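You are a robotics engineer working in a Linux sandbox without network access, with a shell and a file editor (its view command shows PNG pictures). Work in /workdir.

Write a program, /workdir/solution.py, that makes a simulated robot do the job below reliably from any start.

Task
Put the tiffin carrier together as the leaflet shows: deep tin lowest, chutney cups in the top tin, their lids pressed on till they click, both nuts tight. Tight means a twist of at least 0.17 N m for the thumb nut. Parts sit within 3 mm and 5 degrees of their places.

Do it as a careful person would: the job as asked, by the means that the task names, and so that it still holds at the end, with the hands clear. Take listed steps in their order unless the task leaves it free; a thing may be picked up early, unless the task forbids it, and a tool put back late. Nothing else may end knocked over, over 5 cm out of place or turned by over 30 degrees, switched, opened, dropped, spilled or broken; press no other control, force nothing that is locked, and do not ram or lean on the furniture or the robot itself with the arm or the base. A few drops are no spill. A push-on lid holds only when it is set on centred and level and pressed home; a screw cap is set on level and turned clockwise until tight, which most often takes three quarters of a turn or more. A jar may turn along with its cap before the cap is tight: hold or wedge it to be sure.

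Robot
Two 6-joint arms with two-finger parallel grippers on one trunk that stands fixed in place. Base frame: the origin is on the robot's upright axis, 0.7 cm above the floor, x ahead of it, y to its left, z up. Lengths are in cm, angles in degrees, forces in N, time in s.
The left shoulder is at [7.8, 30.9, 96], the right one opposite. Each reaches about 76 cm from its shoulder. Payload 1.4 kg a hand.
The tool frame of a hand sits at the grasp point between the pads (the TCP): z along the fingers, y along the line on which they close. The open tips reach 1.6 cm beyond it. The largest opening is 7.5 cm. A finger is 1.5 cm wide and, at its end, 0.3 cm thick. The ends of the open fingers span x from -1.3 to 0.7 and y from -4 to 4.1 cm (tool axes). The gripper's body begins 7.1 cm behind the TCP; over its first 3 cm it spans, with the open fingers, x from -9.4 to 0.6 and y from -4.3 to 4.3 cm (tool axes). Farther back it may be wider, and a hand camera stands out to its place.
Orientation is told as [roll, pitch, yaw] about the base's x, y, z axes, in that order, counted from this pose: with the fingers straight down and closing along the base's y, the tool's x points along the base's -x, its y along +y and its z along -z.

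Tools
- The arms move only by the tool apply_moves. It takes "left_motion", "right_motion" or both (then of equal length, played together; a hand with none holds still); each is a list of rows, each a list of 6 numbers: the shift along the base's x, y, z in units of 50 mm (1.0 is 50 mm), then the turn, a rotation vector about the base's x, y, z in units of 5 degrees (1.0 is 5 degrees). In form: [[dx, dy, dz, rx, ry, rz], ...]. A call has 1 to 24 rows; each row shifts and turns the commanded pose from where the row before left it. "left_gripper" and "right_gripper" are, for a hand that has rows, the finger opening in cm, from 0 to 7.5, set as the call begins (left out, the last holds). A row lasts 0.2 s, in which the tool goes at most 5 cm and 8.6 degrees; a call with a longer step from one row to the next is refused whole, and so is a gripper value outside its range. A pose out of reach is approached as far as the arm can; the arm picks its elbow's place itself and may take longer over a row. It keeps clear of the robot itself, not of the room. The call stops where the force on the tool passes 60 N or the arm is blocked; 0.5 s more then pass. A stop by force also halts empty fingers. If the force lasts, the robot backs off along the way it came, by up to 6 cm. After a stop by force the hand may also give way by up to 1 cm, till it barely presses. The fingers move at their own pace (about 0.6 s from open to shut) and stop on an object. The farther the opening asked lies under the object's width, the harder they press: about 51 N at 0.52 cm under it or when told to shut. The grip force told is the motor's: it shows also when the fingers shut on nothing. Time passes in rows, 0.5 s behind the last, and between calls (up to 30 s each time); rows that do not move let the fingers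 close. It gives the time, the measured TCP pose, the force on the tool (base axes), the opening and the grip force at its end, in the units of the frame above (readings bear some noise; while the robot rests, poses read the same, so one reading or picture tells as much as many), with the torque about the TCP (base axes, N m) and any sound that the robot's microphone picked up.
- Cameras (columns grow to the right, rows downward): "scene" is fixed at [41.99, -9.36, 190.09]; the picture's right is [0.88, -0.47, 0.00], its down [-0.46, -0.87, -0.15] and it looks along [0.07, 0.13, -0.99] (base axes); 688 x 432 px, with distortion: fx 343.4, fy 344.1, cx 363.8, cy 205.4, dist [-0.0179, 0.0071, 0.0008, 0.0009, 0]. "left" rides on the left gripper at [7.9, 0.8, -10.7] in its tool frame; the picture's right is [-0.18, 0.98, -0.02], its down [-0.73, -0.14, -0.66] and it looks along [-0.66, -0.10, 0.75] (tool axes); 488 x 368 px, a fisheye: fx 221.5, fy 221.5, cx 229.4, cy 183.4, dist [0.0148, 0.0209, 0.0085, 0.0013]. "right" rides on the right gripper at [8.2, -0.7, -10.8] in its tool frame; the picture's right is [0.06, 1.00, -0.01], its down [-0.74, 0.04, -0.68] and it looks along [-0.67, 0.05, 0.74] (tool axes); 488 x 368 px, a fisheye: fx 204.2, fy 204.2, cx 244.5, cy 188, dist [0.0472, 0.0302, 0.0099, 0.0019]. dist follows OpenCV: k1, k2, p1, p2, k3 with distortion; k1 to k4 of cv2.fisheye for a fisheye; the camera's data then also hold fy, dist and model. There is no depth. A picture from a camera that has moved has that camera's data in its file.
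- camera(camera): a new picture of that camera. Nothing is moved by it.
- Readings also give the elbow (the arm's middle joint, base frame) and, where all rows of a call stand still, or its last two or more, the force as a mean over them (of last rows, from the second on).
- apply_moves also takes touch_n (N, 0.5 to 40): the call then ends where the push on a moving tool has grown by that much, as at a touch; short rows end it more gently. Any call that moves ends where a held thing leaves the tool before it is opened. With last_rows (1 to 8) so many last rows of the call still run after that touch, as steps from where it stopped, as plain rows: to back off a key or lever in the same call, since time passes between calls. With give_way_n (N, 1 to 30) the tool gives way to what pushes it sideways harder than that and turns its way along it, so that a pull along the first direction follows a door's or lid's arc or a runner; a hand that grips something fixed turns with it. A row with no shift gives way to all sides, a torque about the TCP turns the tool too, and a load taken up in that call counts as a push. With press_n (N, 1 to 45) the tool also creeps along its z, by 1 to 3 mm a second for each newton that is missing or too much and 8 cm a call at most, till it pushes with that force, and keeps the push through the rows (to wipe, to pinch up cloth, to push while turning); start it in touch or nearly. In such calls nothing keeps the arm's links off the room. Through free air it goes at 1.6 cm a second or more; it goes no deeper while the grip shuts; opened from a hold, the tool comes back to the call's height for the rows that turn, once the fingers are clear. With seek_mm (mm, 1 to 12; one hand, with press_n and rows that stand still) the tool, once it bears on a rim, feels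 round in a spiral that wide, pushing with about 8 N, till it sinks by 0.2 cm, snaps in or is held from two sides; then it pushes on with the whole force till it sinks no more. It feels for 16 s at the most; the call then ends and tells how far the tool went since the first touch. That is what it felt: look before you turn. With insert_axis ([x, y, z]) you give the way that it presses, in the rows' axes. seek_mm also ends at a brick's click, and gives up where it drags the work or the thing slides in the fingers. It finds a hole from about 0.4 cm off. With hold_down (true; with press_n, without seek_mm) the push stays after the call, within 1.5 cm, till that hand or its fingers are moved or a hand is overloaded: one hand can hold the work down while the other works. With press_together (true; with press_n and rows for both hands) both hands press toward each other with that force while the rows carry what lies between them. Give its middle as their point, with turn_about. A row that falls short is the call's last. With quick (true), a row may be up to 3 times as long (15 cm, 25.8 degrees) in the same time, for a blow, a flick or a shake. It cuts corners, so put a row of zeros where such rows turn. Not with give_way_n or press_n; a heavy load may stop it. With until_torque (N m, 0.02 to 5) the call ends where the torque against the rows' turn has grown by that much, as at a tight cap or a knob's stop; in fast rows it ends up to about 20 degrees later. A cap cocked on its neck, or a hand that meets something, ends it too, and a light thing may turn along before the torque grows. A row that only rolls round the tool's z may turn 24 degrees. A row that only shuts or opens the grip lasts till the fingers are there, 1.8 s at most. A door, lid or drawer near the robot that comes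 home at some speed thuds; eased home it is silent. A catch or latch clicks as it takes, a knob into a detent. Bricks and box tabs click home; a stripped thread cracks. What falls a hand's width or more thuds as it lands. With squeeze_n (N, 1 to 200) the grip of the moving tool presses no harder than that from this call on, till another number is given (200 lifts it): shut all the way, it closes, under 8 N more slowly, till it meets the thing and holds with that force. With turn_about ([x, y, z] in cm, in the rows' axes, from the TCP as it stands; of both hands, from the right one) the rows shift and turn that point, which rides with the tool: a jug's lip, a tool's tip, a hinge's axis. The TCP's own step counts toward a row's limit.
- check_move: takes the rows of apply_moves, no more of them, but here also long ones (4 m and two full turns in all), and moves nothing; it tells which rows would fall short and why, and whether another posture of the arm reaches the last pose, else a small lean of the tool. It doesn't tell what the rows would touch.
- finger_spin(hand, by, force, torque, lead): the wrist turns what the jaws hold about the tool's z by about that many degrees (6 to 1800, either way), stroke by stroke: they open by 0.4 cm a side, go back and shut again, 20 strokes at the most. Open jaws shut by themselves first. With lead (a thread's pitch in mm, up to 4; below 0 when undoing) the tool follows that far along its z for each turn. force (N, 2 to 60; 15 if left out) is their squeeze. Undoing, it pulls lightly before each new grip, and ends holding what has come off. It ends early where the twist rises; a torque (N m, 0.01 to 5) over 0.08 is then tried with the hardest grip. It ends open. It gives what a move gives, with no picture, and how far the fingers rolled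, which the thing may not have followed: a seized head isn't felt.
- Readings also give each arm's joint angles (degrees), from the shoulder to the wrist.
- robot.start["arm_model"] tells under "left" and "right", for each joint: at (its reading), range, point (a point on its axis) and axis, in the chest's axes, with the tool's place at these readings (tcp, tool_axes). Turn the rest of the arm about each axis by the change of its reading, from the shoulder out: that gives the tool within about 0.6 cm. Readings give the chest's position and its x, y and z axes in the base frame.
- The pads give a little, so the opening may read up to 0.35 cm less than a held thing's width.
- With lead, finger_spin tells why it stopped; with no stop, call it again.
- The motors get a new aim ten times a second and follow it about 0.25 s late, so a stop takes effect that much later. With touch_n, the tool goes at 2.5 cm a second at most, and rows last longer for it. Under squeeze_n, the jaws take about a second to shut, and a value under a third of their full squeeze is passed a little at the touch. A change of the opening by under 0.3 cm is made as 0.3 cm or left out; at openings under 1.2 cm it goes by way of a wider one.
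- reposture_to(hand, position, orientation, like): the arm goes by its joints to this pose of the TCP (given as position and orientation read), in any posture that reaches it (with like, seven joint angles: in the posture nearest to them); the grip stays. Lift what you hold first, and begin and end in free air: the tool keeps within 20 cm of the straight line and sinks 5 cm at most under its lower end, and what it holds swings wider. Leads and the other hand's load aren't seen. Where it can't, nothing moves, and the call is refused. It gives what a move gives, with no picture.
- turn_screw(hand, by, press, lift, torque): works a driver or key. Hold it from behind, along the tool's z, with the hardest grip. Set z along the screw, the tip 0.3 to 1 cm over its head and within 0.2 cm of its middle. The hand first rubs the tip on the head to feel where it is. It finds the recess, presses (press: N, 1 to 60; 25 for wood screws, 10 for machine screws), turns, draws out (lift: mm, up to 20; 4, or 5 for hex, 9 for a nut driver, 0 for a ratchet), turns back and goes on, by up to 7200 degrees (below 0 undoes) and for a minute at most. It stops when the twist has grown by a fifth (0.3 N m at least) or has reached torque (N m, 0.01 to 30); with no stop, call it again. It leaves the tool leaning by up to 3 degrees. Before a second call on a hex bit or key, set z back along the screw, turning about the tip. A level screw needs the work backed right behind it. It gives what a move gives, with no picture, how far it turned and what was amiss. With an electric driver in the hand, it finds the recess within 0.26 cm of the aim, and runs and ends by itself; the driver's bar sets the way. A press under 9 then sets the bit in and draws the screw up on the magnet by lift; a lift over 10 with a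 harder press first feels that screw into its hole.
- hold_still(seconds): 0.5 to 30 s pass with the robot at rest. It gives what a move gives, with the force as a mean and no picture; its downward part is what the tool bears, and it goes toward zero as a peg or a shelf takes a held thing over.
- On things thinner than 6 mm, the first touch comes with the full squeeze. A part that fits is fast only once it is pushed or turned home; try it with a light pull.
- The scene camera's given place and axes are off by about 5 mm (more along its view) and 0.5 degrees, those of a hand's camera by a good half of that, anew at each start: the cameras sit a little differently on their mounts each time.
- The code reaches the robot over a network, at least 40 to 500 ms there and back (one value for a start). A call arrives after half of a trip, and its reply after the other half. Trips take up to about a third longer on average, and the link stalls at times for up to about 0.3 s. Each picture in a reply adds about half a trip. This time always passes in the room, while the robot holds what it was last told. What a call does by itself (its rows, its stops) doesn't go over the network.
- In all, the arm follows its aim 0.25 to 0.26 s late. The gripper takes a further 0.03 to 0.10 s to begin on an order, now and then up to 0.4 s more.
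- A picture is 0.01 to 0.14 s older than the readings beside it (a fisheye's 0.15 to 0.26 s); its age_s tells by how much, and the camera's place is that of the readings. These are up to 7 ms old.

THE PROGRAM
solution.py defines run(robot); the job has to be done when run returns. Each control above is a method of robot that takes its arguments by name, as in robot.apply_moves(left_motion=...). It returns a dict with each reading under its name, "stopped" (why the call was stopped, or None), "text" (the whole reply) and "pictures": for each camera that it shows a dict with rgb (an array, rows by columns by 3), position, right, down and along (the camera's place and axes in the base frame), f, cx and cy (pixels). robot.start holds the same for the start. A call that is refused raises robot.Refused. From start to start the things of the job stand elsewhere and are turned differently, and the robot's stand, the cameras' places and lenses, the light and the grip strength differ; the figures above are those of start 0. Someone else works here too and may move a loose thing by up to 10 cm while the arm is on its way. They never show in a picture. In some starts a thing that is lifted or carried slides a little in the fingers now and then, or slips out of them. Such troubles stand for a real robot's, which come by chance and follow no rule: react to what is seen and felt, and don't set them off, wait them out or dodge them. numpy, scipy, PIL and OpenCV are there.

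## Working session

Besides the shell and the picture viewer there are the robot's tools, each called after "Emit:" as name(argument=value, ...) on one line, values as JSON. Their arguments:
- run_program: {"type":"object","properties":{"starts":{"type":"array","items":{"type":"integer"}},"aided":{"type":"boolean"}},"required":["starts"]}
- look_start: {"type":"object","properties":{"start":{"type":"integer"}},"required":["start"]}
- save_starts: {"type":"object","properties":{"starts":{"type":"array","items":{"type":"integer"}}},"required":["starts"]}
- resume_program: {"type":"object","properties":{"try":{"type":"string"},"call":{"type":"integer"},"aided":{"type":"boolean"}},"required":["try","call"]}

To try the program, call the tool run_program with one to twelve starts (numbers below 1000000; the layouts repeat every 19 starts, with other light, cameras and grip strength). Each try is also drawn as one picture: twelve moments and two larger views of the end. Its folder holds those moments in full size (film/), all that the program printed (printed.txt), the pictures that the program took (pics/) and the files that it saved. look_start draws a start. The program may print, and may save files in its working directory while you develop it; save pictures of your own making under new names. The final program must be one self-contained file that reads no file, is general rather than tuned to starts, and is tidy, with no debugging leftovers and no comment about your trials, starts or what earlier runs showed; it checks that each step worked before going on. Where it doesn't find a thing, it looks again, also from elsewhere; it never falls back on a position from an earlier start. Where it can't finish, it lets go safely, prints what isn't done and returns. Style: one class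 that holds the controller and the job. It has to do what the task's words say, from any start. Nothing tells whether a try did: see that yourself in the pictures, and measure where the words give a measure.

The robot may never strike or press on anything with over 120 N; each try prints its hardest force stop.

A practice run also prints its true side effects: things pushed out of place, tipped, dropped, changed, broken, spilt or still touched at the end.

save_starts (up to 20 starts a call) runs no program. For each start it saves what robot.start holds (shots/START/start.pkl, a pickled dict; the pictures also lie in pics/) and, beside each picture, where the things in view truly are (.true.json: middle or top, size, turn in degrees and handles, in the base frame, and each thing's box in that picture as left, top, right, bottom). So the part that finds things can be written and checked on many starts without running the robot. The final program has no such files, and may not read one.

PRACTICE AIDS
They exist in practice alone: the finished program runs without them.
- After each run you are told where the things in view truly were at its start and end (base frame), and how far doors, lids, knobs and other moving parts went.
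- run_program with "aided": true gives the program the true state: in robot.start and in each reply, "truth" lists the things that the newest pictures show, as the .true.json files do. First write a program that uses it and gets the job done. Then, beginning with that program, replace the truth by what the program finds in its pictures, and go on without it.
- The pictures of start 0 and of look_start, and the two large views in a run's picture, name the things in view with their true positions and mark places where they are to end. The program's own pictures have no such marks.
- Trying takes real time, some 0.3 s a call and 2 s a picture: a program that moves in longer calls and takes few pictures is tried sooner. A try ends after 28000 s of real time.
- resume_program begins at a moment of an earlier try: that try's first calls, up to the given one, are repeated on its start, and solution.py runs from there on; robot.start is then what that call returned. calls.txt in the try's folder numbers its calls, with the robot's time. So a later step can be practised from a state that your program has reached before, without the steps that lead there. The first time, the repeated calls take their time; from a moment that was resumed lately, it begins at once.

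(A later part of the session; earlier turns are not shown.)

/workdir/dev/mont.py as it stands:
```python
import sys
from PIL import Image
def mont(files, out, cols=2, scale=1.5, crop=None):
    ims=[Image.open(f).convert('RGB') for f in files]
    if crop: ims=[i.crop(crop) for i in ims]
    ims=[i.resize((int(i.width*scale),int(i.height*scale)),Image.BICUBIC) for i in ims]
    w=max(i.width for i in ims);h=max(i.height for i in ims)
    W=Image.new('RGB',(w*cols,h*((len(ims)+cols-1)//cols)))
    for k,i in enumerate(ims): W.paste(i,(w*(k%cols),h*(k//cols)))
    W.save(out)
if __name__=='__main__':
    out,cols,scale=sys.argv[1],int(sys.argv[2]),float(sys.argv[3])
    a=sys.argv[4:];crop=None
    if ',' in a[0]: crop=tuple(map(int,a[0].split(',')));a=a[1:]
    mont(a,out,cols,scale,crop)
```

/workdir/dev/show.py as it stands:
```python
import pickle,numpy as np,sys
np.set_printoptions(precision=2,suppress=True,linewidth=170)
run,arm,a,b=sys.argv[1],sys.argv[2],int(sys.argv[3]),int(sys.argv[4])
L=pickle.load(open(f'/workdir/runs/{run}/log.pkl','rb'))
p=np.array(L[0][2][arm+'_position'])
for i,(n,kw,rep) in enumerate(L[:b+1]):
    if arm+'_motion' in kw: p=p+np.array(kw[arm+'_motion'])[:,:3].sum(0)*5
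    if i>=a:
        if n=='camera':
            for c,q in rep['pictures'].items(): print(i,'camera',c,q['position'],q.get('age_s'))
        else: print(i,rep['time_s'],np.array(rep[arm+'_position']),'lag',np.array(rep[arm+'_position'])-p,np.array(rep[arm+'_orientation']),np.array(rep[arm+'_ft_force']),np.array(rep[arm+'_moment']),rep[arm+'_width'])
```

Emit:
run_program(starts=[1,2,3,5,6,9,11,12], aided=true)

```text
start 1: the program ran to its end; ended at 204 s after 211 calls; force stops 0; side effects: none; picture: runs/026_start1/film.png
truly, at the start (base frame, cm): tiffin frame middle [59.0, -10.8, 81.7], turned -91.0 degrees; deep tiffin tin middle [52.9, 6.2, 77.3], turned 41.0 degrees; shallow tiffin tin middle [55.2, 23.2, 76.4], turned 164.0 degrees; top tiffin tin middle [69.1, 5.9, 77.0], turned -54.0 degrees; tiffin lid middle [74.4, 24.2, 75.7], turned 174.0 degrees; tiffin handle middle [45.9, -35.9, 76.9], turned -71.0 degrees; chutney cup middle [68.9, -47.7, 75.2], turned 124.0 degrees; chutney cup middle [43.8, -18.1, 75.2], turned 96.0 degrees; chutney cup middle [40.6, -29.7, 75.6], turned 104.0 degrees; cup lid middle [43.7, -10.7, 74.0], turned -135.0 degrees; cup lid middle [53.6, -30.5, 74.9], turned -15.0 degrees; cup lid middle [36.6, -40.6, 74.0], turned 179.0 degrees; thumb nut middle [52.8, -39.8, 75.1], turned 148.0 degrees; thumb nut middle [57.5, -28.1, 75.1], turned -51.0 degrees; cup board middle [54.5, -33.3, 74.0], turned -99.0 degrees; tin board middle [62.4, 15.1, 74.0], turned -99.0 degrees
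truly, at the end (base frame, cm): tiffin frame middle [59.0, -10.8, 81.7], turned -91.0 degrees; deep tiffin tin middle [52.9, 6.2, 77.3], turned 41.0 degrees; shallow tiffin tin middle [55.2, 23.2, 76.4], turned 164.0 degrees; top tiffin tin middle [69.1, 5.9, 77.0], turned -54.0 degrees; tiffin lid middle [74.4, 24.2, 75.7], turned 174.0 degrees; tiffin handle middle [45.9, -35.9, 76.9], turned -71.0 degrees; chutney cup middle [69.7, -47.9, 75.2], turned 123.0 degrees; chutney cup middle [40.0, -15.4, 75.2], turned 131.0 degrees; chutney cup middle [40.6, -29.7, 75.6], turned 104.0 degrees; cup lid middle [69.7, -47.9, 76.6], turned 122.0 degrees; cup lid middle [53.6, -30.5, 74.9], turned -15.0 degrees; cup lid middle [47.4, -26.6, 74.9], turned -108.0 degrees; thumb nut middle [52.8, -39.8, 75.1], turned 148.0 degrees; thumb nut middle [57.5, -28.1, 75.1], turned -51.0 degrees; cup board middle [54.5, -33.3, 74.0], turned -99.0 degrees; checked cloth middle [93.4, -63.5, 75.2], its own corners [[94.7, -54.3, 73.7], [96.4, -64.2, 73.9], [94.4, -78.9, 73.7], [89.2, -60.1, 73.7]], 26% lying open
 -0.02  0.13] yaw -1.8 tilt 3.4
[211] cup         true [69.7, -47.9, 75.2] 123.0 0 err [-0.83  0.04 -0.14] yaw 1.0 tilt 1.1
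[211] real 189 s, cpu 8 s

start 2: the program ran to its end; ended at 97 s after 91 calls; force stops 0; side effects: none; picture: runs/026_start2/film.png
truly, at the start (base frame, cm): tiffin frame middle [48.5, -3.9, 82.1], turned -106.0 degrees; deep tiffin tin middle [45.0, 34.0, 77.4], turned 138.0 degrees; shallow tiffin tin middle [43.4, 12.7, 76.5], turned -38.0 degrees; top tiffin tin middle [61.0, 12.0, 77.1], turned -52.0 degrees; tiffin lid middle [60.6, 28.0, 75.8], turned -50.0 degrees; tiffin handle middle [57.4, -28.3, 77.1], turned 81.0 degrees; chutney cup middle [34.1, -33.3, 76.1], turned 169.0 degrees; chutney cup middle [37.8, -17.8, 76.1], turned 15.0 degrees; chutney cup middle [35.6, -4.2, 75.4], turned -35.0 degrees; cup lid middle [49.9, -21.7, 75.0], turned -66.0 degrees; cup lid middle [47.3, -27.6, 75.0], turned 152.0 degrees; cup lid middle [42.9, -39.7, 74.7], turned 69.0 degrees; thumb nut middle [32.0, -44.0, 74.4], turned 172.0 degrees; thumb nut middle [33.3, -25.1, 74.5], turned -139.0 degrees; cup board middle [47.7, -27.9, 74.1], turned -97.0 degrees; tin board middle [54.4, 20.6, 74.1], turned -97.0 degrees
truly, at the end (base frame, cm): tiffin frame middle [48.5, -3.9, 82.1], turned -106.0 degrees; deep tiffin tin middle [45.0, 34.0, 77.4], turned 138.0 degrees; shallow tiffin tin middle [43.4, 12.7, 76.5], turned -38.0 degrees; top tiffin tin middle [61.0, 12.0, 77.1], turned -52.0 degrees; tiffin lid middle [60.6, 28.0, 75.8], turned -50.0 degrees; tiffin handle middle [57.4, -28.3, 77.1], turned 81.0 degrees; chutney cup middle [34.7, -33.5, 76.1], turned 171.0 degrees; chutney cup middle [37.8, -17.8, 76.1], turned 15.0 degrees; chutney cup middle [35.6, -4.2, 75.4], turned -35.0 degrees; cup lid middle [49.9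, -21.7, 75.0], turned -66.0 degrees; cup lid middle [35.8, -27.0, 75.4], turned 70.0 degrees; cup lid middle [42.9, -39.7, 74.7], turned 68.0 degrees; thumb nut middle [32.0, -44.0, 74.4], turned 172.0 degrees; thumb nut middle [33.3, -25.1, 74.5], turned -139.0 degrees; cup board middle [47.7, -27.9, 74.1], turned -97.0 degrees
an_press
    raise Trouble('no hand reaches a cup lid to press it')
<run_path>.Trouble: no hand reaches a cup lid to press it
[91] real 91 s, cpu 5 s

start 3: the program ran to its end; ended at 198 s after 187 calls; force stops 0; side effects: none; picture: runs/026_start3/film.png
truly, at the start (base frame, cm): tiffin frame middle [52.5, 3.6, 81.6], turned -75.0 degrees; deep tiffin tin middle [42.5, 24.5, 77.3], turned 19.0 degrees; shallow tiffin tin middle [58.5, 44.6, 76.4], turned -5.0 degrees; top tiffin tin middle [57.2, 26.1, 77.0], turned -36.0 degrees; tiffin lid middle [36.4, 39.3, 75.7], turned 154.0 degrees; tiffin handle middle [66.8, -15.7, 76.9], turned 104.0 degrees; chutney cup middle [70.5, -29.0, 75.2], turned 10.0 degrees; chutney cup middle [60.4, -8.4, 76.0], turned 175.0 degrees; chutney cup middle [57.0, -32.9, 75.2], turned -165.0 degrees; cup lid middle [40.6, -8.5, 74.1], turned -172.0 degrees; cup lid middle [55.8, -19.2, 74.9], turned 21.0 degrees; cup lid middle [50.0, -12.2, 74.9], turned 109.0 degrees; thumb nut middle [51.2, -30.6, 74.3], turned -144.0 degrees; thumb nut middle [43.1, -1.9, 74.3], turned 6.0 degrees; tin board middle [48.2, 32.7, 74.1], turned -81.0 degrees
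truly, at the end (base frame, cm): tiffin frame middle [52.5, 3.6, 81.6], turned -75.0 degrees; deep tiffin tin middle [42.5, 24.5, 77.3], turned 19.0 degrees; shallow tiffin tin middle [58.5, 44.6, 76.4], turned -5.0 degrees; top tiffin tin middle [57.2, 26.1, 77.0], turned -36.0 degrees; tiffin lid middle [36.4, 39.3, 75.7], turned 154.0 degrees; tiffin handle middle [66.8, -15.7, 76.9], turned 104.0 degrees; chutney cup middle [70.5, -29.0, 75.2], turned 10.0 degrees; chutney cup middle [60.8, -8.2, 76.0], turned 175.0 degrees; chutney cup middle [57.1, -32.9, 75.2], turned -166.0 degrees; cup lid middle [57.1, -32.9, 76.6], turned 88.0 degrees; cup lid middle [55.8, -19.2, 74.9], turned 21.0 degrees; cup lid middle [60.8, -8.2, 77.4], turned 105.0 degrees; thumb nut middle [51.2, -30.6, 74.3], turned -144.0 degrees; thumb nut middle [43.1, -1.9, 74.3], turned 6.0 degrees; cup board middle [59.1, -17.3, 74.1], turned -79.0 degrees; tin board middle [48.2, 32.7, 74.1], turned -81.0 degrees
truly, parts that move: brown carton back bottom flap turns from 90 (shut) to 0 (open) degrees: 0 at the start, 0 to 0 on the way, 0 at the end
3 -0.17  0.05] yaw 0.3 tilt 0.3
[187] cup         true [60.8, -8.2, 76.0] 175.0 0 err [-0.34 -0.25 -0.01] yaw -0.0 tilt 0.5
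[187] real 178 s, cpu 7 s

start 5: the program ran to its end; ended at 141 s after 122 calls; force stops 1, the hardest at 80 N; side effects: tf cover1 is still touched; picture: runs/026_start5/film.png
truly, at the start (base frame, cm): tiffin frame middle [50.9, -5.3, 80.8], turned -85.0 degrees; deep tiffin tin middle [45.5, 28.9, 76.6], turned 175.0 degrees; shallow tiffin tin middle [42.5, 15.6, 75.8], turned 143.0 degrees; top tiffin tin middle [60.2, 13.9, 76.3], turned -49.0 degrees; tiffin lid middle [62.5, 29.1, 75.1], turned 5.0 degrees; tiffin handle middle [57.9, -26.9, 76.3], turned -77.0 degrees; chutney cup middle [32.2, -32.8, 74.6], turned -106.0 degrees; chutney cup middle [57.4, -38.1, 75.4], turned 67.0 degrees; chutney cup middle [52.3, -32.0, 75.4], turned -172.0 degrees; cup lid middle [38.7, -2.9, 73.5], turned 145.0 degrees; cup lid middle [44.5, -26.3, 74.3], turned -177.0 degrees; cup lid middle [46.0, -19.3, 74.3], turned -164.0 degrees; thumb nut middle [37.1, -26.9, 74.6], turned 99.0 degrees; thumb nut middle [38.4, -44.2, 73.8], turned -164.0 degrees; tin board middle [53.1, 22.1, 73.5], turned -94.0 degrees; cup board middle [49.1, -26.8, 73.5], turned -94.0 degrees
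truly, at the end (base frame, cm): tiffin frame middle [50.9, -5.3, 80.8], turned -85.0 degrees; deep tiffin tin middle [45.5, 28.9, 76.6], turned 175.0 degrees; shallow tiffin tin middle [42.5, 15.6, 75.8], turned 143.0 degrees; top tiffin tin middle [60.2, 13.9, 76.3], turned -49.0 degrees; tiffin lid middle [62.5, 29.1, 75.1], turned 5.0 degrees; tiffin handle middle [57.9, -26.9, 76.3], turned -77.0 degrees; chutney cup middle [32.5, -32.8, 74.6], turned -106.0 degrees; chutney cup middle [57.4, -38.1, 75.4], turned 67.0 degrees; chutney cup middle [52.3, -32.0, 75.4], turned -172.0 degrees; cup lid middle [38.7, -2.9, 73.5], turned 145.0 degrees; cup lid middle [32.5, -32.8, 76.0], turned -60.0 degrees; cup lid middle [46.0, -19.3, 74.3], turned -164.0 degrees; thumb nut middle [37.1, -26.9, 74.6], turned 99.0 degrees; thumb nut middle [38.4, -44.2, 73.8], turned -164.0 degrees; cup board middle [49.1, -26.8, 73.5], turned -94.0 degrees
rce on the tool passed its limit at 80 N (the readings are from after the stop); the commanded pose is now the measured one
[122] real 122 s, cpu 5 s

start 6: the program ran to its end; ended at 231 s after 199 calls; force stops 0; side effects: none; picture: runs/026_start6/film.png
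truly, at the start (base frame, cm): tiffin frame middle [56.9, 7.9, 80.9], turned -92.0 degrees; deep tiffin tin middle [45.2, 31.9, 76.6], turned -17.0 degrees; shallow tiffin tin middle [40.5, 52.4, 75.8], turned 11.0 degrees; top tiffin tin middle [61.6, 28.8, 76.3], turned -49.0 degrees; tiffin lid middle [66.2, 51.4, 75.1], turned -157.0 degrees; tiffin handle middle [63.4, -15.6, 76.3], turned 74.0 degrees; chutney cup middle [46.3, 9.2, 74.6], turned 10.0 degrees; chutney cup middle [45.5, -32.4, 74.6], turned -170.0 degrees; chutney cup middle [40.0, 11.5, 74.6], turned 176.0 degrees; cup lid middle [49.8, -6.7, 74.4], turned 42.0 degrees; cup lid middle [49.3, -14.6, 74.4], turned 43.0 degrees; cup lid middle [42.1, -8.7, 74.4], turned -129.0 degrees; thumb nut middle [55.7, -31.2, 73.8], turned 72.0 degrees; thumb nut middle [59.3, -5.7, 74.6], turned 113.0 degrees; tin board middle [54.2, 37.4, 73.5], turned -94.0 degrees
truly, at the end (base frame, cm): tiffin frame middle [56.9, 7.9, 80.9], turned -92.0 degrees; deep tiffin tin middle [45.2, 31.9, 76.6], turned -17.0 degrees; shallow tiffin tin middle [40.5, 52.4, 75.8], turned 11.0 degrees; top tiffin tin middle [61.6, 28.8, 76.3], turned -49.0 degrees; tiffin lid middle [66.2, 51.4, 75.1], turned -157.0 degrees; tiffin handle middle [63.4, -15.6, 76.3], turned 74.0 degrees; chutney cup middle [46.3, 9.2, 74.6], turned 10.0 degrees; chutney cup middle [45.7, -32.5, 74.6], turned -169.0 degrees; chutney cup middle [40.0, 11.6, 74.6], turned 176.0 degrees; cup lid middle [49.8, -6.7, 74.4], turned 42.0 degrees; cup lid middle [40.0, 11.6, 76.0], turned 75.0 degrees; cup lid middle [45.7, -32.5, 76.0], turned -166.0 degrees; thumb nut middle [55.7, -31.2, 73.8], turned 72.0 degrees; thumb nut middle [59.3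, -5.7, 74.6], turned 113.0 degrees; cup board middle [54.0, -13.9, 73.5], turned -89.0 degrees; tin board middle [54.2, 37.4, 73.5], turned -94.0 degrees
3  0.05  0.05] yaw 0.1 tilt 1.9
[199] cup         true [40.0, 11.6, 74.6] 176.0 0 err [-0.07 -0.03  0.04] yaw -0.0 tilt 0.9
[199] real 196 s, cpu 8 s

start 9: the program ran to its end; ended at 197 s after 195 calls; force stops 0; side effects: none; picture: runs/026_start9/film.png
truly, at the start (base frame, cm): tiffin frame middle [63.2, -1.7, 81.5], turned -80.0 degrees; deep tiffin tin middle [53.2, 18.5, 77.0], turned -40.0 degrees; shallow tiffin tin middle [53.5, 38.4, 76.1], turned -100.0 degrees; top tiffin tin middle [70.6, 15.2, 76.7], turned -54.0 degrees; tiffin lid middle [74.5, 34.5, 75.4], turned -93.0 degrees; tiffin handle middle [65.1, -25.2, 76.6], turned 84.0 degrees; chutney cup middle [53.1, -17.1, 75.6], turned -41.0 degrees; chutney cup middle [49.1, -42.1, 74.8], turned -20.0 degrees; chutney cup middle [48.8, -7.5, 74.8], turned 118.0 degrees; cup lid middle [40.5, -21.7, 73.7], turned -46.0 degrees; cup lid middle [53.7, -25.9, 74.5], turned -172.0 degrees; cup lid middle [60.2, -42.6, 73.7], turned -34.0 degrees; thumb nut middle [46.7, 4.5, 73.9], turned -125.0 degrees; thumb nut middle [45.2, -28.2, 74.7], turned 94.0 degrees; cup board middle [56.2, -24.5, 73.6], turned -99.0 degrees
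truly, at the end (base frame, cm): tiffin frame middle [63.2, -1.7, 81.5], turned -80.0 degrees; deep tiffin tin middle [53.2, 18.5, 77.0], turned -40.0 degrees; shallow tiffin tin middle [53.5, 38.4, 76.1], turned -100.0 degrees; top tiffin tin middle [70.6, 15.2, 76.7], turned -54.0 degrees; tiffin lid middle [74.5, 34.5, 75.4], turned -93.0 degrees; tiffin handle middle [65.1, -25.2, 76.6], turned 84.0 degrees; chutney cup middle [53.1, -17.1, 75.6], turned -41.0 degrees; chutney cup middle [49.1, -42.1, 74.8], turned -20.0 degrees; chutney cup middle [48.9, -7.6, 74.8], turned 118.0 degrees; cup lid middle [49.1, -42.1, 76.3], turned 30.0 degrees; cup lid middle [48.9, -7.6, 76.3], turned -149.0 degrees; cup lid middle [60.2, -42.6, 73.7], turned -34.0 degrees; thumb nut middle [46.7, 4.5, 73.9], turned -125.0 degrees; thumb nut middle [45.2, -28.2, 74.7], turned 94.0 degrees; cup board middle [56.2, -24.5, 73.6], turned -99.0 degrees; tin board middle [64.4, 23.8, 73.7], turned -99.0 degrees
truly, parts that move: brown carton back bottom flap turns from 90 (shut) to 0 (open) degrees: 0 at the start, 0 to 0 on the way, 0 at the end
2  0.09 -0.08] yaw -1.1 tilt 2.9
[195] cup         true [48.9, -7.6, 74.8] 118.0 0 err [-0.06  0.15  0.13] yaw 0.0 tilt 1.2
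[195] real 173 s, cpu 8 s

start 11: the program ran to its end; ended at 202 s after 200 calls; force stops 0; side effects: none; picture: runs/026_start11/film.png
truly, at the start (base frame, cm): tiffin frame middle [55.4, -2.3, 81.6], turned -117.0 degrees; deep tiffin tin middle [53.9, 32.3, 77.1], turned -3.0 degrees; shallow tiffin tin middle [70.0, 30.8, 76.3], turned 26.0 degrees; top tiffin tin middle [68.4, 14.7, 76.8], turned -54.0 degrees; tiffin lid middle [52.2, 18.7, 75.6], turned -178.0 degrees; tiffin handle middle [63.0, -21.4, 76.8], turned 74.0 degrees; chutney cup middle [43.3, 2.8, 75.0], turned -55.0 degrees; chutney cup middle [45.1, -4.6, 75.0], turned -69.0 degrees; chutney cup middle [38.0, -26.9, 75.5], turned -66.0 degrees; cup lid middle [51.1, -14.9, 74.7], turned 102.0 degrees; cup lid middle [49.6, -23.9, 74.7], turned -101.0 degrees; cup lid middle [43.9, -40.4, 73.9], turned -152.0 degrees; thumb nut middle [44.0, -22.8, 75.0], turned 15.0 degrees; thumb nut middle [54.2, -40.8, 74.1], turned -103.0 degrees
truly, at the end (base frame, cm): tiffin frame middle [55.4, -2.3, 81.6], turned -117.0 degrees; deep tiffin tin middle [53.9, 32.3, 77.1], turned -3.0 degrees; shallow tiffin tin middle [70.0, 30.8, 76.3], turned 26.0 degrees; top tiffin tin middle [68.4, 14.7, 76.8], turned -54.0 degrees; tiffin lid middle [52.2, 18.7, 75.6], turned -178.0 degrees; tiffin handle middle [63.0, -21.4, 76.8], turned 74.0 degrees; chutney cup middle [43.4, 2.9, 75.0], turned -57.0 degrees; chutney cup middle [45.1, -4.5, 75.0], turned -71.0 degrees; chutney cup middle [38.0, -26.9, 75.5], turned -66.0 degrees; cup lid middle [51.1, -14.9, 74.7], turned 102.0 degrees; cup lid middle [43.4, 2.9, 76.5], turned -58.0 degrees; cup lid middle [45.1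, -4.5, 76.5], turned -103.0 degrees; thumb nut middle [44.0, -22.8, 75.0], turned 15.0 degrees; thumb nut middle [54.2, -40.8, 74.1], turned -103.0 degrees; tin board middle [61.4, 24.2, 73.9], turned -99.0 degrees; cup board middle [53.6, -24.2, 73.9], turned -99.0 degrees
03 -0.02  0.3 ] yaw -2.0 tilt 0.6
[200] cup         true [43.4, 2.9, 75.0] -57.0 0 err [-0.06 -0.16  0.22] yaw 2.0 tilt 0.7
[200] real 177 s, cpu 8 s

start 12: the program ran to its end; ended at 191 s after 196 calls; force stops 0; side effects: none; picture: runs/026_start12/film.png
truly, at the start (base frame, cm): tiffin frame middle [59.7, 4.0, 81.7], turned -81.0 degrees; deep tiffin tin middle [54.5, 20.6, 77.2], turned -123.0 degrees; shallow tiffin tin middle [53.4, 34.4, 76.4], turned 167.0 degrees; top tiffin tin middle [68.4, 19.8, 77.0], turned -51.0 degrees; tiffin lid middle [70.0, 34.4, 75.7], turned -51.0 degrees; tiffin handle middle [66.3, -23.1, 77.0], turned 82.0 degrees; chutney cup middle [38.6, -20.2, 75.2], turned 49.0 degrees; chutney cup middle [50.2, -30.2, 76.1], turned 61.0 degrees; chutney cup middle [41.4, -9.8, 75.2], turned 81.0 degrees; cup lid middle [48.6, 4.0, 74.1], turned -79.0 degrees; cup lid middle [52.7, -18.6, 75.0], turned -36.0 degrees; cup lid middle [40.2, -29.0, 74.6], turned -66.0 degrees; thumb nut middle [53.3, -33.7, 74.6], turned -25.0 degrees; thumb nut middle [61.7, -17.3, 75.2], turned 136.0 degrees
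truly, at the end (base frame, cm): tiffin frame middle [59.7, 4.0, 81.7], turned -81.0 degrees; deep tiffin tin middle [54.5, 20.6, 77.2], turned -123.0 degrees; shallow tiffin tin middle [53.4, 34.4, 76.4], turned 167.0 degrees; top tiffin tin middle [68.4, 19.8, 77.0], turned -51.0 degrees; tiffin lid middle [70.0, 34.4, 75.7], turned -51.0 degrees; tiffin handle middle [66.3, -23.2, 77.0], turned 82.0 degrees; chutney cup middle [38.7, -20.3, 75.2], turned 52.0 degrees; chutney cup middle [50.2, -30.2, 76.1], turned 61.0 degrees; chutney cup middle [41.4, -9.8, 75.2], turned 81.0 degrees; cup lid middle [48.6, 4.0, 74.1], turned -79.0 degrees; cup lid middle [41.4, -9.8, 76.6], turned -30.0 degrees; cup lid middle [38.7, -20.3, 76.6], turned 90.0 degrees; thumb nut middle [53.3, -33.7, 74.6], turned -25.0 degrees; thumb nut middle [61.7, -17.3, 75.2], turned 136.0 degrees; cup board middle [56.1, -20.8, 74.1], turned -96.0 degrees; tin board middle [61.9, 27.9, 74.1], turned -96.0 degrees
truly, parts that move: brown carton back bottom flap turns from 90 (shut) to 0 (open) degrees: 0 at the start, 0 to 0 on the way, 0 at the end
[-0.06  0.    0.14] yaw 0.1 tilt 2.6
[196] cup         true [41.4, -9.8, 75.2] 81.0 0 err [0.03 0.06 0.06] yaw 0.1 tilt 0.5
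[196] real 174 s, cpu 8 s
```

```bash
cd /workdir/runs; grep -E "PRESS|Error|Trouble|real|FIND|FAILED|scale" 026_*/out.txt | cut -c1-200
```

```text
026_start1/out.txt:[34] scale 1.0001422761445542
026_start1/out.txt:[124] PRESS False ['6', '5', '6', '9', '10', '12', '14', '21', '20', '23', '26', '27', '28', '30', '31', '35', '38', '39']
026_start1/out.txt:[209] PRESS True ['5', '7', '10', '12', '14!', '16']
026_start1/out.txt:[211] real 189 s, cpu 8 s
026_start11/out.txt:[34] scale 1.0095515277293705
026_start11/out.txt:[117] PRESS True ['4', '6', '9', '10', '12', '18', '18', '21', '23', '25', '27', '30', '31!', '34']
026_start11/out.txt:[198] PRESS True []
026_start11/out.txt:[200] real 177 s, cpu 8 s
026_start12/out.txt:[34] scale 0.9917879559469575
026_start12/out.txt:[121] PRESS False ['5', '4', '8', '12', '12', '16', '16', '19', '21', '26', '24', '28', '29', '31', '32', '35', '37', '39', '41']
026_start12/out.txt:[194] PRESS True ['5', '4', '4!', '10']
026_start12/out.txt:[196] real 174 s, cpu 8 s
026_start2/out.txt:[34] scale 1.0403091029135845
026_start2/out.txt:    raise Trouble('no hand reaches a cup lid to press it')
026_start2/out.txt:<run_path>.Trouble: no hand reaches a cup lid to press it
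026_start2/out.txt:[91] real 91 s, cpu 5 s
026_start3/out.txt:[34] scale 0.9886964255314259
026_start3/out.txt:[109] PRESS True ['5', '6!', '10']
026_start3/out.txt:[185] PRESS True ['7', '9', '13!', '14']
026_start3/out.txt:[187] real 178 s, cpu 7 s
026_start5/out.txt:[34] scale 0.9582372736613708
026_start5/out.txt:    raise Trouble(f'the {arm.name} arm was stopped: {reply["stopped"] or "out of reach"}')
026_start5/out.txt:<run_path>.Trouble: the right arm was stopped: stopped in row 1 (right hand): the force on the tool passed its limit at 80 N (the readings are from after the stop); the commanded po
026_start5/out.txt:[122] real 122 s, cpu 5 s
026_start6/out.txt:[34] scale 0.9568828384763275
026_start6/out.txt:[110] PRESS True ['5', '6', '8', '5', '8', '10', '12', '15', '18', '18!', '22']
026_start6/out.txt:[197] PRESS True []
026_start6/out.txt:[199] real 196 s, cpu 8 s
026_start9/out.txt:[34] scale 1.0267557931709568
026_start9/out.txt:[112] PRESS True ['4', '5', '5', '5', '9', '9', '9', '13', '14!', '14']
026_start9/out.txt:[193] PRESS True ['5', '8', '9', '12', '13!', '15']
026_start9/out.txt:[195] real 173 s, cpu 8 s
```

```bash
cd /workdir/runs; for s in 12 1 2; do echo "== $s"; awk '/scale/{f=1} f' 026_start$s/out.txt | cut -c1-150 | head -26 | grep -v "^ *File\|^  *~\|^    [a-z]"; done; cd ../dev; python3 show.py 026_start5 right 98 122 | cut -c1-150
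```

```text
== 12
[34] scale 0.9917879559469575
[34] plan cup lid right cost 2.2 tilt 0 0.2s
[38]     follow cup lid 0.68/74 0.72/74 moved [-0.02 -0.02  0.03] [-0.1 -0.5  0. ] 
[45]     lower 0.01 of 0.00 in 7 calls miss [-0.08 -0.02] lag [ 0.03 -0.17  0.24]
[47]     follow cup lid 0.61/85 0.64/85 moved [-0.03  0.02 -0.01] [-0.2 -0.5 -0. ] 
[53]     lower 0.12 of 0.00 in 6 calls miss [ 0.03 -0.07] lag [ 0.19 -0.22  0.21]
[58]     lower -0.01 of 0.00 in 5 calls miss [-0.11  0.05] lag [ 0.03 -0.09  0.36]
[59]   shut 4.28 16.9
[62]     follow cup lid 0.59/79 0.63/79 0.65/78 moved [0.34 0.1  0.07] [ 2.2 -6.2  0.5] 
[65]     follow cup lid 0.63/76 0.66/77 0.67/77 moved [-0.   -0.06 -0.  ] [ 0.7  1.5 -0.1] 
[65]     follow cup 0.35/64 0.36/64 0.36/61 moved [-0.04  0.    0.  ] [0.1 0.5 0. ] 
[82]  !! None heard: snap
[82]     lower 0.88 of 0.60 in 17 calls miss [ 0.15 -0.13] lag [ 0.22 -0.13  0.49]
[87]     follow cup lid 0.76/85 moved [-0.01  0.1   0.08] [ 0.3  0.9 -0. ] 
[87] cup lid     true [38.7, -20.2, 76.6] 90.0 0 err [-0.04 -0.1   0.09] yaw -0.2 tilt 1.1
[87] cup         true [38.7, -20.2, 75.2] 52.0 0 err [-0.2   0.01  0.09] yaw -2.9 tilt 1.6
[88]   shut 0.0 44.8
[101]     lower 0.20 of 0.25 in 10 calls miss [ 0.04 -0.01] lag [ 0.18 -0.    0.66]
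[121] PRESS False ['5', '4', '8', '12', '12', '16', '16', '19', '21', '26', '24', '28', '29', '31', '32', '35', '37', '39', '41']
[123]     follow cup lid 0.74/76 moved [-0.04 -0.01  0.11] [-0.6  0.4  0.1] 
[123] cup lid     true [38.7, -20.3, 76.6] 90.0 0 err [-0.09  0.04  0.15] yaw -0.2 tilt 1.8
[123] cup         true [38.7, -20.3, 75.2] 52.0 0 err [-0.19  0.12  0.11] yaw -2.9 tilt 1.4
[123] plan cup lid right cost 2.3 tilt 0 0.3s
[127]     follow cup lid 0.75/74 moved [-0.06 -0.02  0.01] [0. 0. 0.] 
[135]     lower 0.10 of 0.00 in 8 calls miss [0.03 0.04] lag [ 0.16 -0.04  0.44]
[137]     follow cup lid 0.75/86 moved [-0.04 -0.01  0.  ] [0.2 0.1 0. ] 
== 1
[34] scale 1.0001422761445542
[34] plan cup lid right cost 2.2 tilt 0 0.3s
[38]     follow cup lid 0.64/74 0.69/74 0.71/74 moved [-0.01 -0.03 -0.01] [ 0.   0.1 -0. ] 
[46]     lower 0.20 of 0.00 in 8 calls miss [0.04 0.01] lag [ 0.23 -0.02  0.12]
[48]     follow cup lid 0.77/86 moved [0.01 0.   0.01] [-0.1  0.2  0. ] 
[54]     lower 0.12 of 0.00 in 6 calls miss [0.03 0.01] lag [ 0.25 -0.04  0.21]
[58]     lower 0.02 of 0.00 in 4 calls miss [-0.1   0.03] lag [ 0.1  -0.06  0.13]
[59]   shut 4.2 16.3
[62]     follow cup lid 0.64/70 0.62/70 0.59/71 moved [ 0.06 -0.01  0.03] [-0.5 -0.1  0. ] 
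[65]     follow cup lid 0.65/71 0.66/70 0.64/71 moved [-0.01  0.04 -0.04] [-0.5  0.6 -0. ] 
[65]     follow cup 0.35/72 0.36/72 0.42/66 moved [-0.01 -0.01  0.  ] [ 0.2 -0.1  0. ] 
[81]     lower 0.23 of 0.60 in 16 calls miss [0.04 0.13] lag [0.26 0.13 1.51]
[86]     follow cup lid 0.01/84 0.17/83 0.53/73 moved [-0.95  0.49 -2.39] [1.7 0.1 4. ] 
[86] cup lid     true [43.7, -10.7, 74.0] -135.0 0 err [-0.93 -6.76  0.82] yaw 64.2 tilt 2.1
[86] cup         true [42.5, -16.9, 75.2] 107.0 0 err [ 1.28 -1.2   0.01] yaw -11.0 tilt 0.6
[87]   shut 0.0 42.7
[104]     lower 0.25 of 0.25 in 14 calls miss [0.41 0.13] lag [0.93 0.15 0.96]
[124] PRESS False ['6', '5', '6', '9', '10', '12', '14', '21', '20', '23', '26', '27', '28', '30', '31', '35', '38', '39']
[126]     follow cup lid 0.00/82 0.01/78 0.61/71 moved [-1.58  1.4  -1.56] [-12.1   1.7   4.2] 
[126] cup lid     true [43.7, -10.7, 74.0] -135.0 0 err [-2.66 -4.96  0.11] yaw 76.6 tilt 7.2
[126] cup         true [40.0, -15.3, 75.2] 131.0 0 err [ 3.8  -2.81  0.01] yaw -35.0 tilt 0.6
[126] plan cup lid right cost 3.8 tilt 43 0.3s
[130]     follow cup lid 0.76/80 moved [-0.01  0.   -0.  ] [ 0.2 -0.2 -0. ] 
[137]     lower 0.02 of 0.00 in 7 calls miss [-0.07  0.15] lag [0.12 0.18 0.16]
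[139]     follow cup lid 0.77/49 moved [-0.01  0.    0.  ] [ 0.3  0.  -0. ] 
[145]     lower 0.26 of 0.00 in 6 calls miss [-0.21 -0.05] lag [-0.07 -0.03  0.07]
== 2
[34] scale 1.0403091029135845
[34] plan cup lid right cost 2.2 tilt 0 0.2s
[40]     follow cup lid 0.77/77 moved [ 0.02 -0.02 -0.02] [0.1 0.1 0. ] 
[49]     lower 0.04 of 0.00 in 9 calls miss [0.12 0.05] lag [ 0.16 -0.12  0.35]
[51]     follow cup lid 0.77/87 moved [-0.01 -0.   -0.  ] [0.1 0.  0. ] 
[57]     lower 0.06 of 0.00 in 6 calls miss [-0.01  0.14] lag [0.03 0.1  0.26]
[61]     lower -0.03 of 0.00 in 4 calls miss [0.05 0.05] lag [0.03 0.04 0.18]
[62]   shut 4.48 15.0
[65]     follow cup lid 0.64/76 0.67/77 0.66/77 moved [-0.03  0.02 -0.02] [ 0.3  1.2 -0. ] 
[69]     follow cup lid 0.70/75 0.73/74 moved [ 0.01 -0.01 -0.01] [ 0.1  1.3 -0. ] 
[69]     follow cup 0.29/70 0.31/68 0.33/69 moved [ 0.01 -0.01  0.  ] [-0.1  0.1 -0. ] 
[86]     lower 0.60 of 0.60 in 17 calls miss [0.56 0.2 ] lag [0.53 0.19 1.03]
[91]     follow cup lid 0.16/86 0.29/75 0.52/62 moved [ 0.1  -1.33 -1.83] [-0.3 -1.5  6.6] 
[91] cup lid     true [35.8, -27.0, 75.4] 70.0 167 err [-1.04 -7.34  0.64] yaw 86.9 tilt 2.5
[91] cup         true [34.7, -33.5, 76.1] 171.0 0 err [-0.57  0.24  0.13] yaw -2.0 tilt 1.6
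Traceback (most recent call last):
98 117.8 [ 32.08 -32.72  78.49] lag [0.04 0.02 0.12] [ 1.1  2.8 -4.2] [ 0.9 -1.1  0.2] [0.   0.02 0.02] 0.0
99 118.8 [ 32.1  -32.71  78.45] lag [0.05 0.02 0.28] [ 1.1  2.8 -4.2] [-1.7  0.5  2.5] [-0.02  0.01  0.  ] 0.0
100 119.8 [ 32.1  -32.71  78.44] lag [0.04 0.01 0.47] [ 1.1  2.8 -4.2] [-1.3  0.   2.1] [-0.01 -0.03 -0.02] 0.0
101 120.8 [ 32.1  -32.74  78.43] lag [ 0.04 -0.03  0.66] [ 1.3  2.8 -4.2] [-1.5  1.5  5.3] [-0.06  0.01 -0.06] 0.0
102 121.7 [ 32.11 -32.69  78.41] lag [0.04 0.   0.84] [ 1.2  2.8 -4.1] [-0.5 -0.6  6.2] [ 0.01 -0.06  0.02] 0.0
103 122.7 [ 32.11 -32.69  78.4 ] lag [0.04 0.01 1.03] [ 1.3  2.8 -4.1] [-1.2  0.7  7.5] [ 0.   -0.08  0.04] 0.0
104 123.8 [ 32.12 -32.68  78.39] lag [0.05 0.02 1.22] [ 1.3  2.8 -4.1] [-1.4 -0.5  9.7] [ 0.   -0.09  0.05] 0.0
105 124.7 [ 32.12 -32.66  78.38] lag [0.05 0.04 1.41] [ 1.3  2.8 -4.1] [-0.6 -0.8 11.2] [-0.01 -0.12  0.06] 0.0
106 125.9 [ 32.14 -32.63  78.46] lag [-0.04  0.05  0.39] [ 1.3  2.8 -4. ] [ 2.7 -1.5  1.7] [ 0.   -0.02  0.06] 0.0
107 126.8 [ 32.15 -32.65  78.42] lag [-0.09  0.04  0.66] [ 1.3  2.8 -4. ] [-1.2  0.   5.9] [-0.01 -0.03  0.03] 0.0
108 127.8 [ 32.16 -32.68  78.42] lag [-0.14  0.03  0.97] [ 1.3  2.8 -4.1] [-0.5 -0.4  5.4] [-0.02 -0.06  0.02] 0.0
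109 128.7 [ 32.13 -32.7   78.39] lag [-0.22  0.02  1.25] [ 1.3  2.8 -4.1] [-0.9  0.6  9.2] [-0.01 -0.08 -0.03] 0.0
110 129.6 [ 32.14 -32.73  78.37] lag [-0.26  0.01  1.53] [ 1.3  2.8 -4.2] [-0.6 -0.3 13.7] [ 0.  -0.1  0. ] 0.0
111 130.6 [ 32.14 -32.75  78.37] lag [-0.31  0.    1.84] [ 1.3  2.8 -4.2] [-1.8 -0.1 16. ] [-0.01 -0.17 -0.04] 0.0
112 131.5 [ 32.15 -32.74  78.36] lag [-0.35  0.03  2.13] [ 1.2  2.7 -4.2] [ 0.9  0.  17.5] [ 0.01 -0.16 -0.04] 0.0
113 132.5 [ 32.15 -32.74  78.34] lag [-0.39  0.04  2.41] [ 1.2  2.7 -4.2] [-3.1  0.1 20.5] [-0.04 -0.2  -0.02] 0.0
114 133.4 [ 32.16 -32.72  78.34] lag [-0.42  0.08  2.71] [ 1.2  2.7 -4.2] [-2.8  0.7 22.3] [-0.06 -0.22  0.03] 0.0
115 134.4 [ 32.19 -32.71  78.31] lag [-0.43  0.1   2.98] [ 1.1  2.6 -4. ] [-0.9  0.1 25.6] [-0.06 -0.26 -0.05] 0.0
116 135.3 [ 32.2  -32.69  78.3 ] lag [-0.45  0.13  3.27] [ 1.1  2.6 -4. ] [-1.2 -0.3 26.9] [-0.02 -0.2  -0.01] 0.0
117 136.3 [ 32.2  -32.7   78.29] lag [-0.48  0.14  3.56] [ 1.1  2.6 -4. ] [-1.8  0.1 29.9] [-0.07 -0.31 -0.02] 0.0
118 137.2 [ 32.19 -32.71  78.27] lag [-0.52  0.14  3.83] [ 0.9  2.6 -4. ] [-1.4  0.1 32.5] [-0.11 -0.37  0.02] 0.0
119 138.2 [ 32.11 -32.68  78.13] lag [-0.63  0.18  3.98] [ 0.9  2.9 -4. ] [-0.8 -0.8 32.6] [-0.03 -0.34 -0.03] 0.0
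120 139.1 [ 32.06 -32.68  78.06] lag [-0.7   0.19  4.2 ] [ 0.9  3.  -4. ] [-2.7  0.1 35.5] [-0.02 -0.38  0.02] 0.0
121 140.1 [ 31.92 -32.73  77.97] lag [-0.86  0.16  4.4 ] [ 1.  3. -4.] [-2.7  0.4 38.7] [-0.1  -0.51  0.03] 0.0
122 141.4 [ 32.1  -32.76  78.14] lag [-0.7   0.14  4.86] [ 0.9  3.  -4.1] [ 0.  -0.1  0.9] [0.04 0.03 0.03] 0.0
```

```bash
cd /workdir/runs; grep -E -B1 -A1 "heard" 026_*/out.txt | cut -c1-130 | grep -E "heard|lower"; cd ../dev; python3 show.py 026_start1 right 74 86 | cut -c1-150;  python3 show.py 026_start2 right 78 91 | cut -c1-150; cd ../runs; python3 ../dev/mont.py /workdir/v/a.png 2 1 180,0,780,440 026_start1/ov_0065.jpg 026_start1/ov_0086.jpg 026_start2/ov_0069.jpg 026_start2/ov_0091.jpg
```

```text
026_start1/out.txt-[201]     lower 0.01 of 0.25 in 16 calls miss [ 0.28 -0.13] lag [ 0.79 -0.2   1.54]
026_start1/out.txt:[207]  !! None heard: snap
026_start11/out.txt-[101]     lower 0.26 of 0.25 in 10 calls miss [-0.03  0.05] lag [0.08 0.13 0.55]
026_start11/out.txt:[115]  !! None heard: snap
026_start11/out.txt-[183]     lower 0.35 of 0.25 in 9 calls miss [-0.06  0.05] lag [0.06 0.02 0.46]
026_start11/out.txt:[196]  !! None heard: snap
026_start12/out.txt:[82]  !! None heard: snap
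026_start12/out.txt-[82]     lower 0.88 of 0.60 in 17 calls miss [ 0.15 -0.13] lag [ 0.22 -0.13  0.49]
026_start12/out.txt-[189]     lower 0.25 of 0.25 in 13 calls miss [0.05 0.08] lag [0.25 0.17 1.01]
026_start12/out.txt:[192]  !! None heard: snap
026_start3/out.txt-[104]     lower 0.22 of 0.25 in 14 calls miss [ 0.1  -0.02] lag [0.38 0.01 1.19]
026_start3/out.txt:[107]  !! None heard: snap
026_start3/out.txt-[178]     lower 0.24 of 0.25 in 10 calls miss [0.29 0.03] lag [0.26 0.13 0.51]
026_start3/out.txt:[183]  !! None heard: snap
026_start5/out.txt-[105]     lower 0.16 of 0.25 in 15 calls miss [0.   0.04] lag [0.05 0.04 1.41]
026_start5/out.txt:    clicks.append(any(sound in self.send(arm, aims[-1:], 1.0).get('heard', '') for sound in ('snap',)))
026_start5/out.txt:    clicks.append(any(sound in self.send(arm, aims[-1:], 1.0).get('heard', '') for sound in ('snap',)))
026_start6/out.txt-[100]     lower 0.17 of 0.25 in 13 calls miss [ 0.   -0.02] lag [0.15 0.05 1.36]
026_start6/out.txt:[108]  !! None heard: snap
026_start6/out.txt-[187]     lower 0.19 of 0.25 in 16 calls miss [ 0.11 -0.07] lag [ 0.39 -0.15  1.47]
026_start6/out.txt:[195]  !! None heard: snap
026_start9/out.txt-[104]     lower 0.17 of 0.25 in 14 calls miss [ 0.07 -0.03] lag [ 0.18 -0.08  1.42]
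026_start9/out.txt:[110]  !! None heard: snap
026_start9/out.txt-[185]     lower 0.11 of 0.25 in 15 calls miss [0.03 0.05] lag [0.21 0.18 1.39]
026_start9/out.txt:[191]  !! None heard: snap
74 77.7 [ 43.64 -17.92  78.46] lag [0.22 0.02 0.22] [  1.4   0.7 -58.3] [0.7 0.3 0.6] [-0.04 -0.01 -0.04] 4.2
75 78.5 [ 43.63 -17.81  78.37] lag [0.21 0.15 0.33] [  1.4   0.7 -58.2] [-2.2 -1.6  2.1] [-0.07 -0.01  0.02] 4.2
76 79.2 [ 43.65 -17.9   78.38] lag [0.23 0.09 0.54] [  1.4   0.7 -58.3] [-0.5 -0.2  2.6] [-0.04  0.01 -0.01] 4.2
77 80.0 [ 43.65 -17.91  78.37] lag [0.23 0.08 0.73] [  1.4   0.7 -58.3] [-0.5 -0.4  2.8] [-0.07  0.03 -0.04] 4.2
78 80.7 [ 43.65 -17.86  78.37] lag [0.23 0.13 0.93] [  1.5   0.7 -58.2] [ 0.  -0.8  3.8] [-0.08  0.04  0.01] 4.2
79 81.5 [ 43.65 -17.89  78.36] lag [0.23 0.1  1.12] [  1.4   0.7 -58.3] [-1.3 -0.5  5.8] [-0.07  0.1  -0.01] 4.2
80 82.2 [ 43.66 -17.9   78.35] lag [0.24 0.09 1.31] [  1.5   0.7 -58.3] [-1.4 -0.1  5.5] [-0.13  0.09  0.  ] 4.2
81 83.0 [ 43.68 -17.86  78.35] lag [0.26 0.13 1.51] [  1.5   0.7 -58.3] [-0.6 -1.5  6.8] [-0.14  0.15 -0.01] 4.2
82 83.8 [ 43.62 -17.87  78.45] lag [-0.06 -0.01  0.1 ] [  1.4   0.8 -58.3] [ 0.3 -0.2  0. ] [ 0.02  0.02 -0.02] 4.2
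83 84.5 [ 43.65 -17.78  78.47] lag [-0.03  0.08  0.12] [  1.5   0.8 -58.2] [ 3.5  0.4 -0.9] [-0.01  0.06  0.03] 4.89
84 86.5 [ 43.56 -17.92  81.38] lag [-0.04 -0.02 -0.47] [  1.    1.  -58.3] [ 3.2  1.8 -1.1] [0.03 0.02 0.01] 4.89
85 87.2 [ 43.57 -17.93  81.42] lag [-0.03 -0.03 -0.43] [  1.1   1.  -58.3] [ 0.5  0.  -0.8] [ 0.06  0.   -0.01] 4.89
86 camera right [ 38.99 -11.43  92.53] 0.246
78 85.8 [ 33.91 -33.35  79.25] lag [ 0.   -0.02  0.08] [ -4.3  -0.9 -90.3] [0.  0.4 1.3] [0.01 0.03 0.04] 4.48
79 86.5 [ 33.88 -33.36  79.13] lag [-0.05 -0.02  0.16] [ -4.4  -0.9 -90.3] [ 0.2 -0.3  2. ] [ 0.   -0.04 -0.01] 4.48
80 87.3 [ 33.93 -33.32  79.12] lag [-0.04  0.03  0.35] [ -4.4  -0.8 -90.3] [-2.8 -0.4  3. ] [-0.03 -0.03  0.01] 4.48
81 88.1 [ 34.01 -33.34  79.1 ] lag [0.02 0.03 0.53] [ -4.3  -0.8 -90.4] [-2.2  0.3  4.6] [ 0.01 -0.04 -0.04] 4.48
82 88.9 [ 34.09 -33.31  79.11] lag [0.12 0.07 0.74] [ -4.1  -0.6 -90.3] [-1.1  0.4  6.2] [ 0.   -0.03 -0.01] 4.48
83 89.7 [ 34.16 -33.28  79.02] lag [0.19 0.1  0.85] [ -3.9  -0.5 -90.3] [-1.8  0.2  7.2] [-0.02 -0.05  0.  ] 4.48
84 90.5 [ 34.2  -33.27  78.9 ] lag [0.23 0.11 0.93] [ -3.9  -0.3 -90. ] [-3.2  0.3  6.8] [-0.02 -0.07 -0.02] 4.48
85 91.3 [ 34.26 -33.26  78.8 ] lag [0.29 0.12 1.03] [ -3.8  -0.2 -90. ] [-1.2 -0.2  7.7] [-0.01 -0.08 -0.02] 4.48
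86 92.0 [ 34.5  -33.19  78.6 ] lag [0.53 0.19 1.03] [ -3.3  -0.1 -90. ] [-0.3 -0.1  7.4] [ 0.02 -0.09 -0.04] 4.48
87 92.8 [ 34.52 -33.07  78.67] lag [0.02 0.12 0.07] [ -3.2   0.2 -89.9] [ 0.1 -0.5  0.3] [-0.04 -0.03  0.03] 4.48
88 93.8 [ 34.51 -33.15  78.66] lag [0.01 0.04 0.06] [ -3.2   0.2 -90. ] [ 0.9 -0.2 -0.4] [0.   0.02 0.  ] 5.2
89 95.8 [ 34.25 -33.09  81.78] lag [-0.19  0.1  -0.32] [ -3.5   0.2 -90. ] [-0.5 -0.8 -0.5] [ 0.02  0.01 -0.01] 5.2
90 96.6 [ 34.25 -33.09  81.78] lag [-0.19  0.1  -0.32] [ -3.5   0.2 -90. ] [ 0.  -0.3 -1.4] [-0.01  0.02 -0.04] 5.2
91 camera right [ 34.01 -24.49  92.88] 0.254
```

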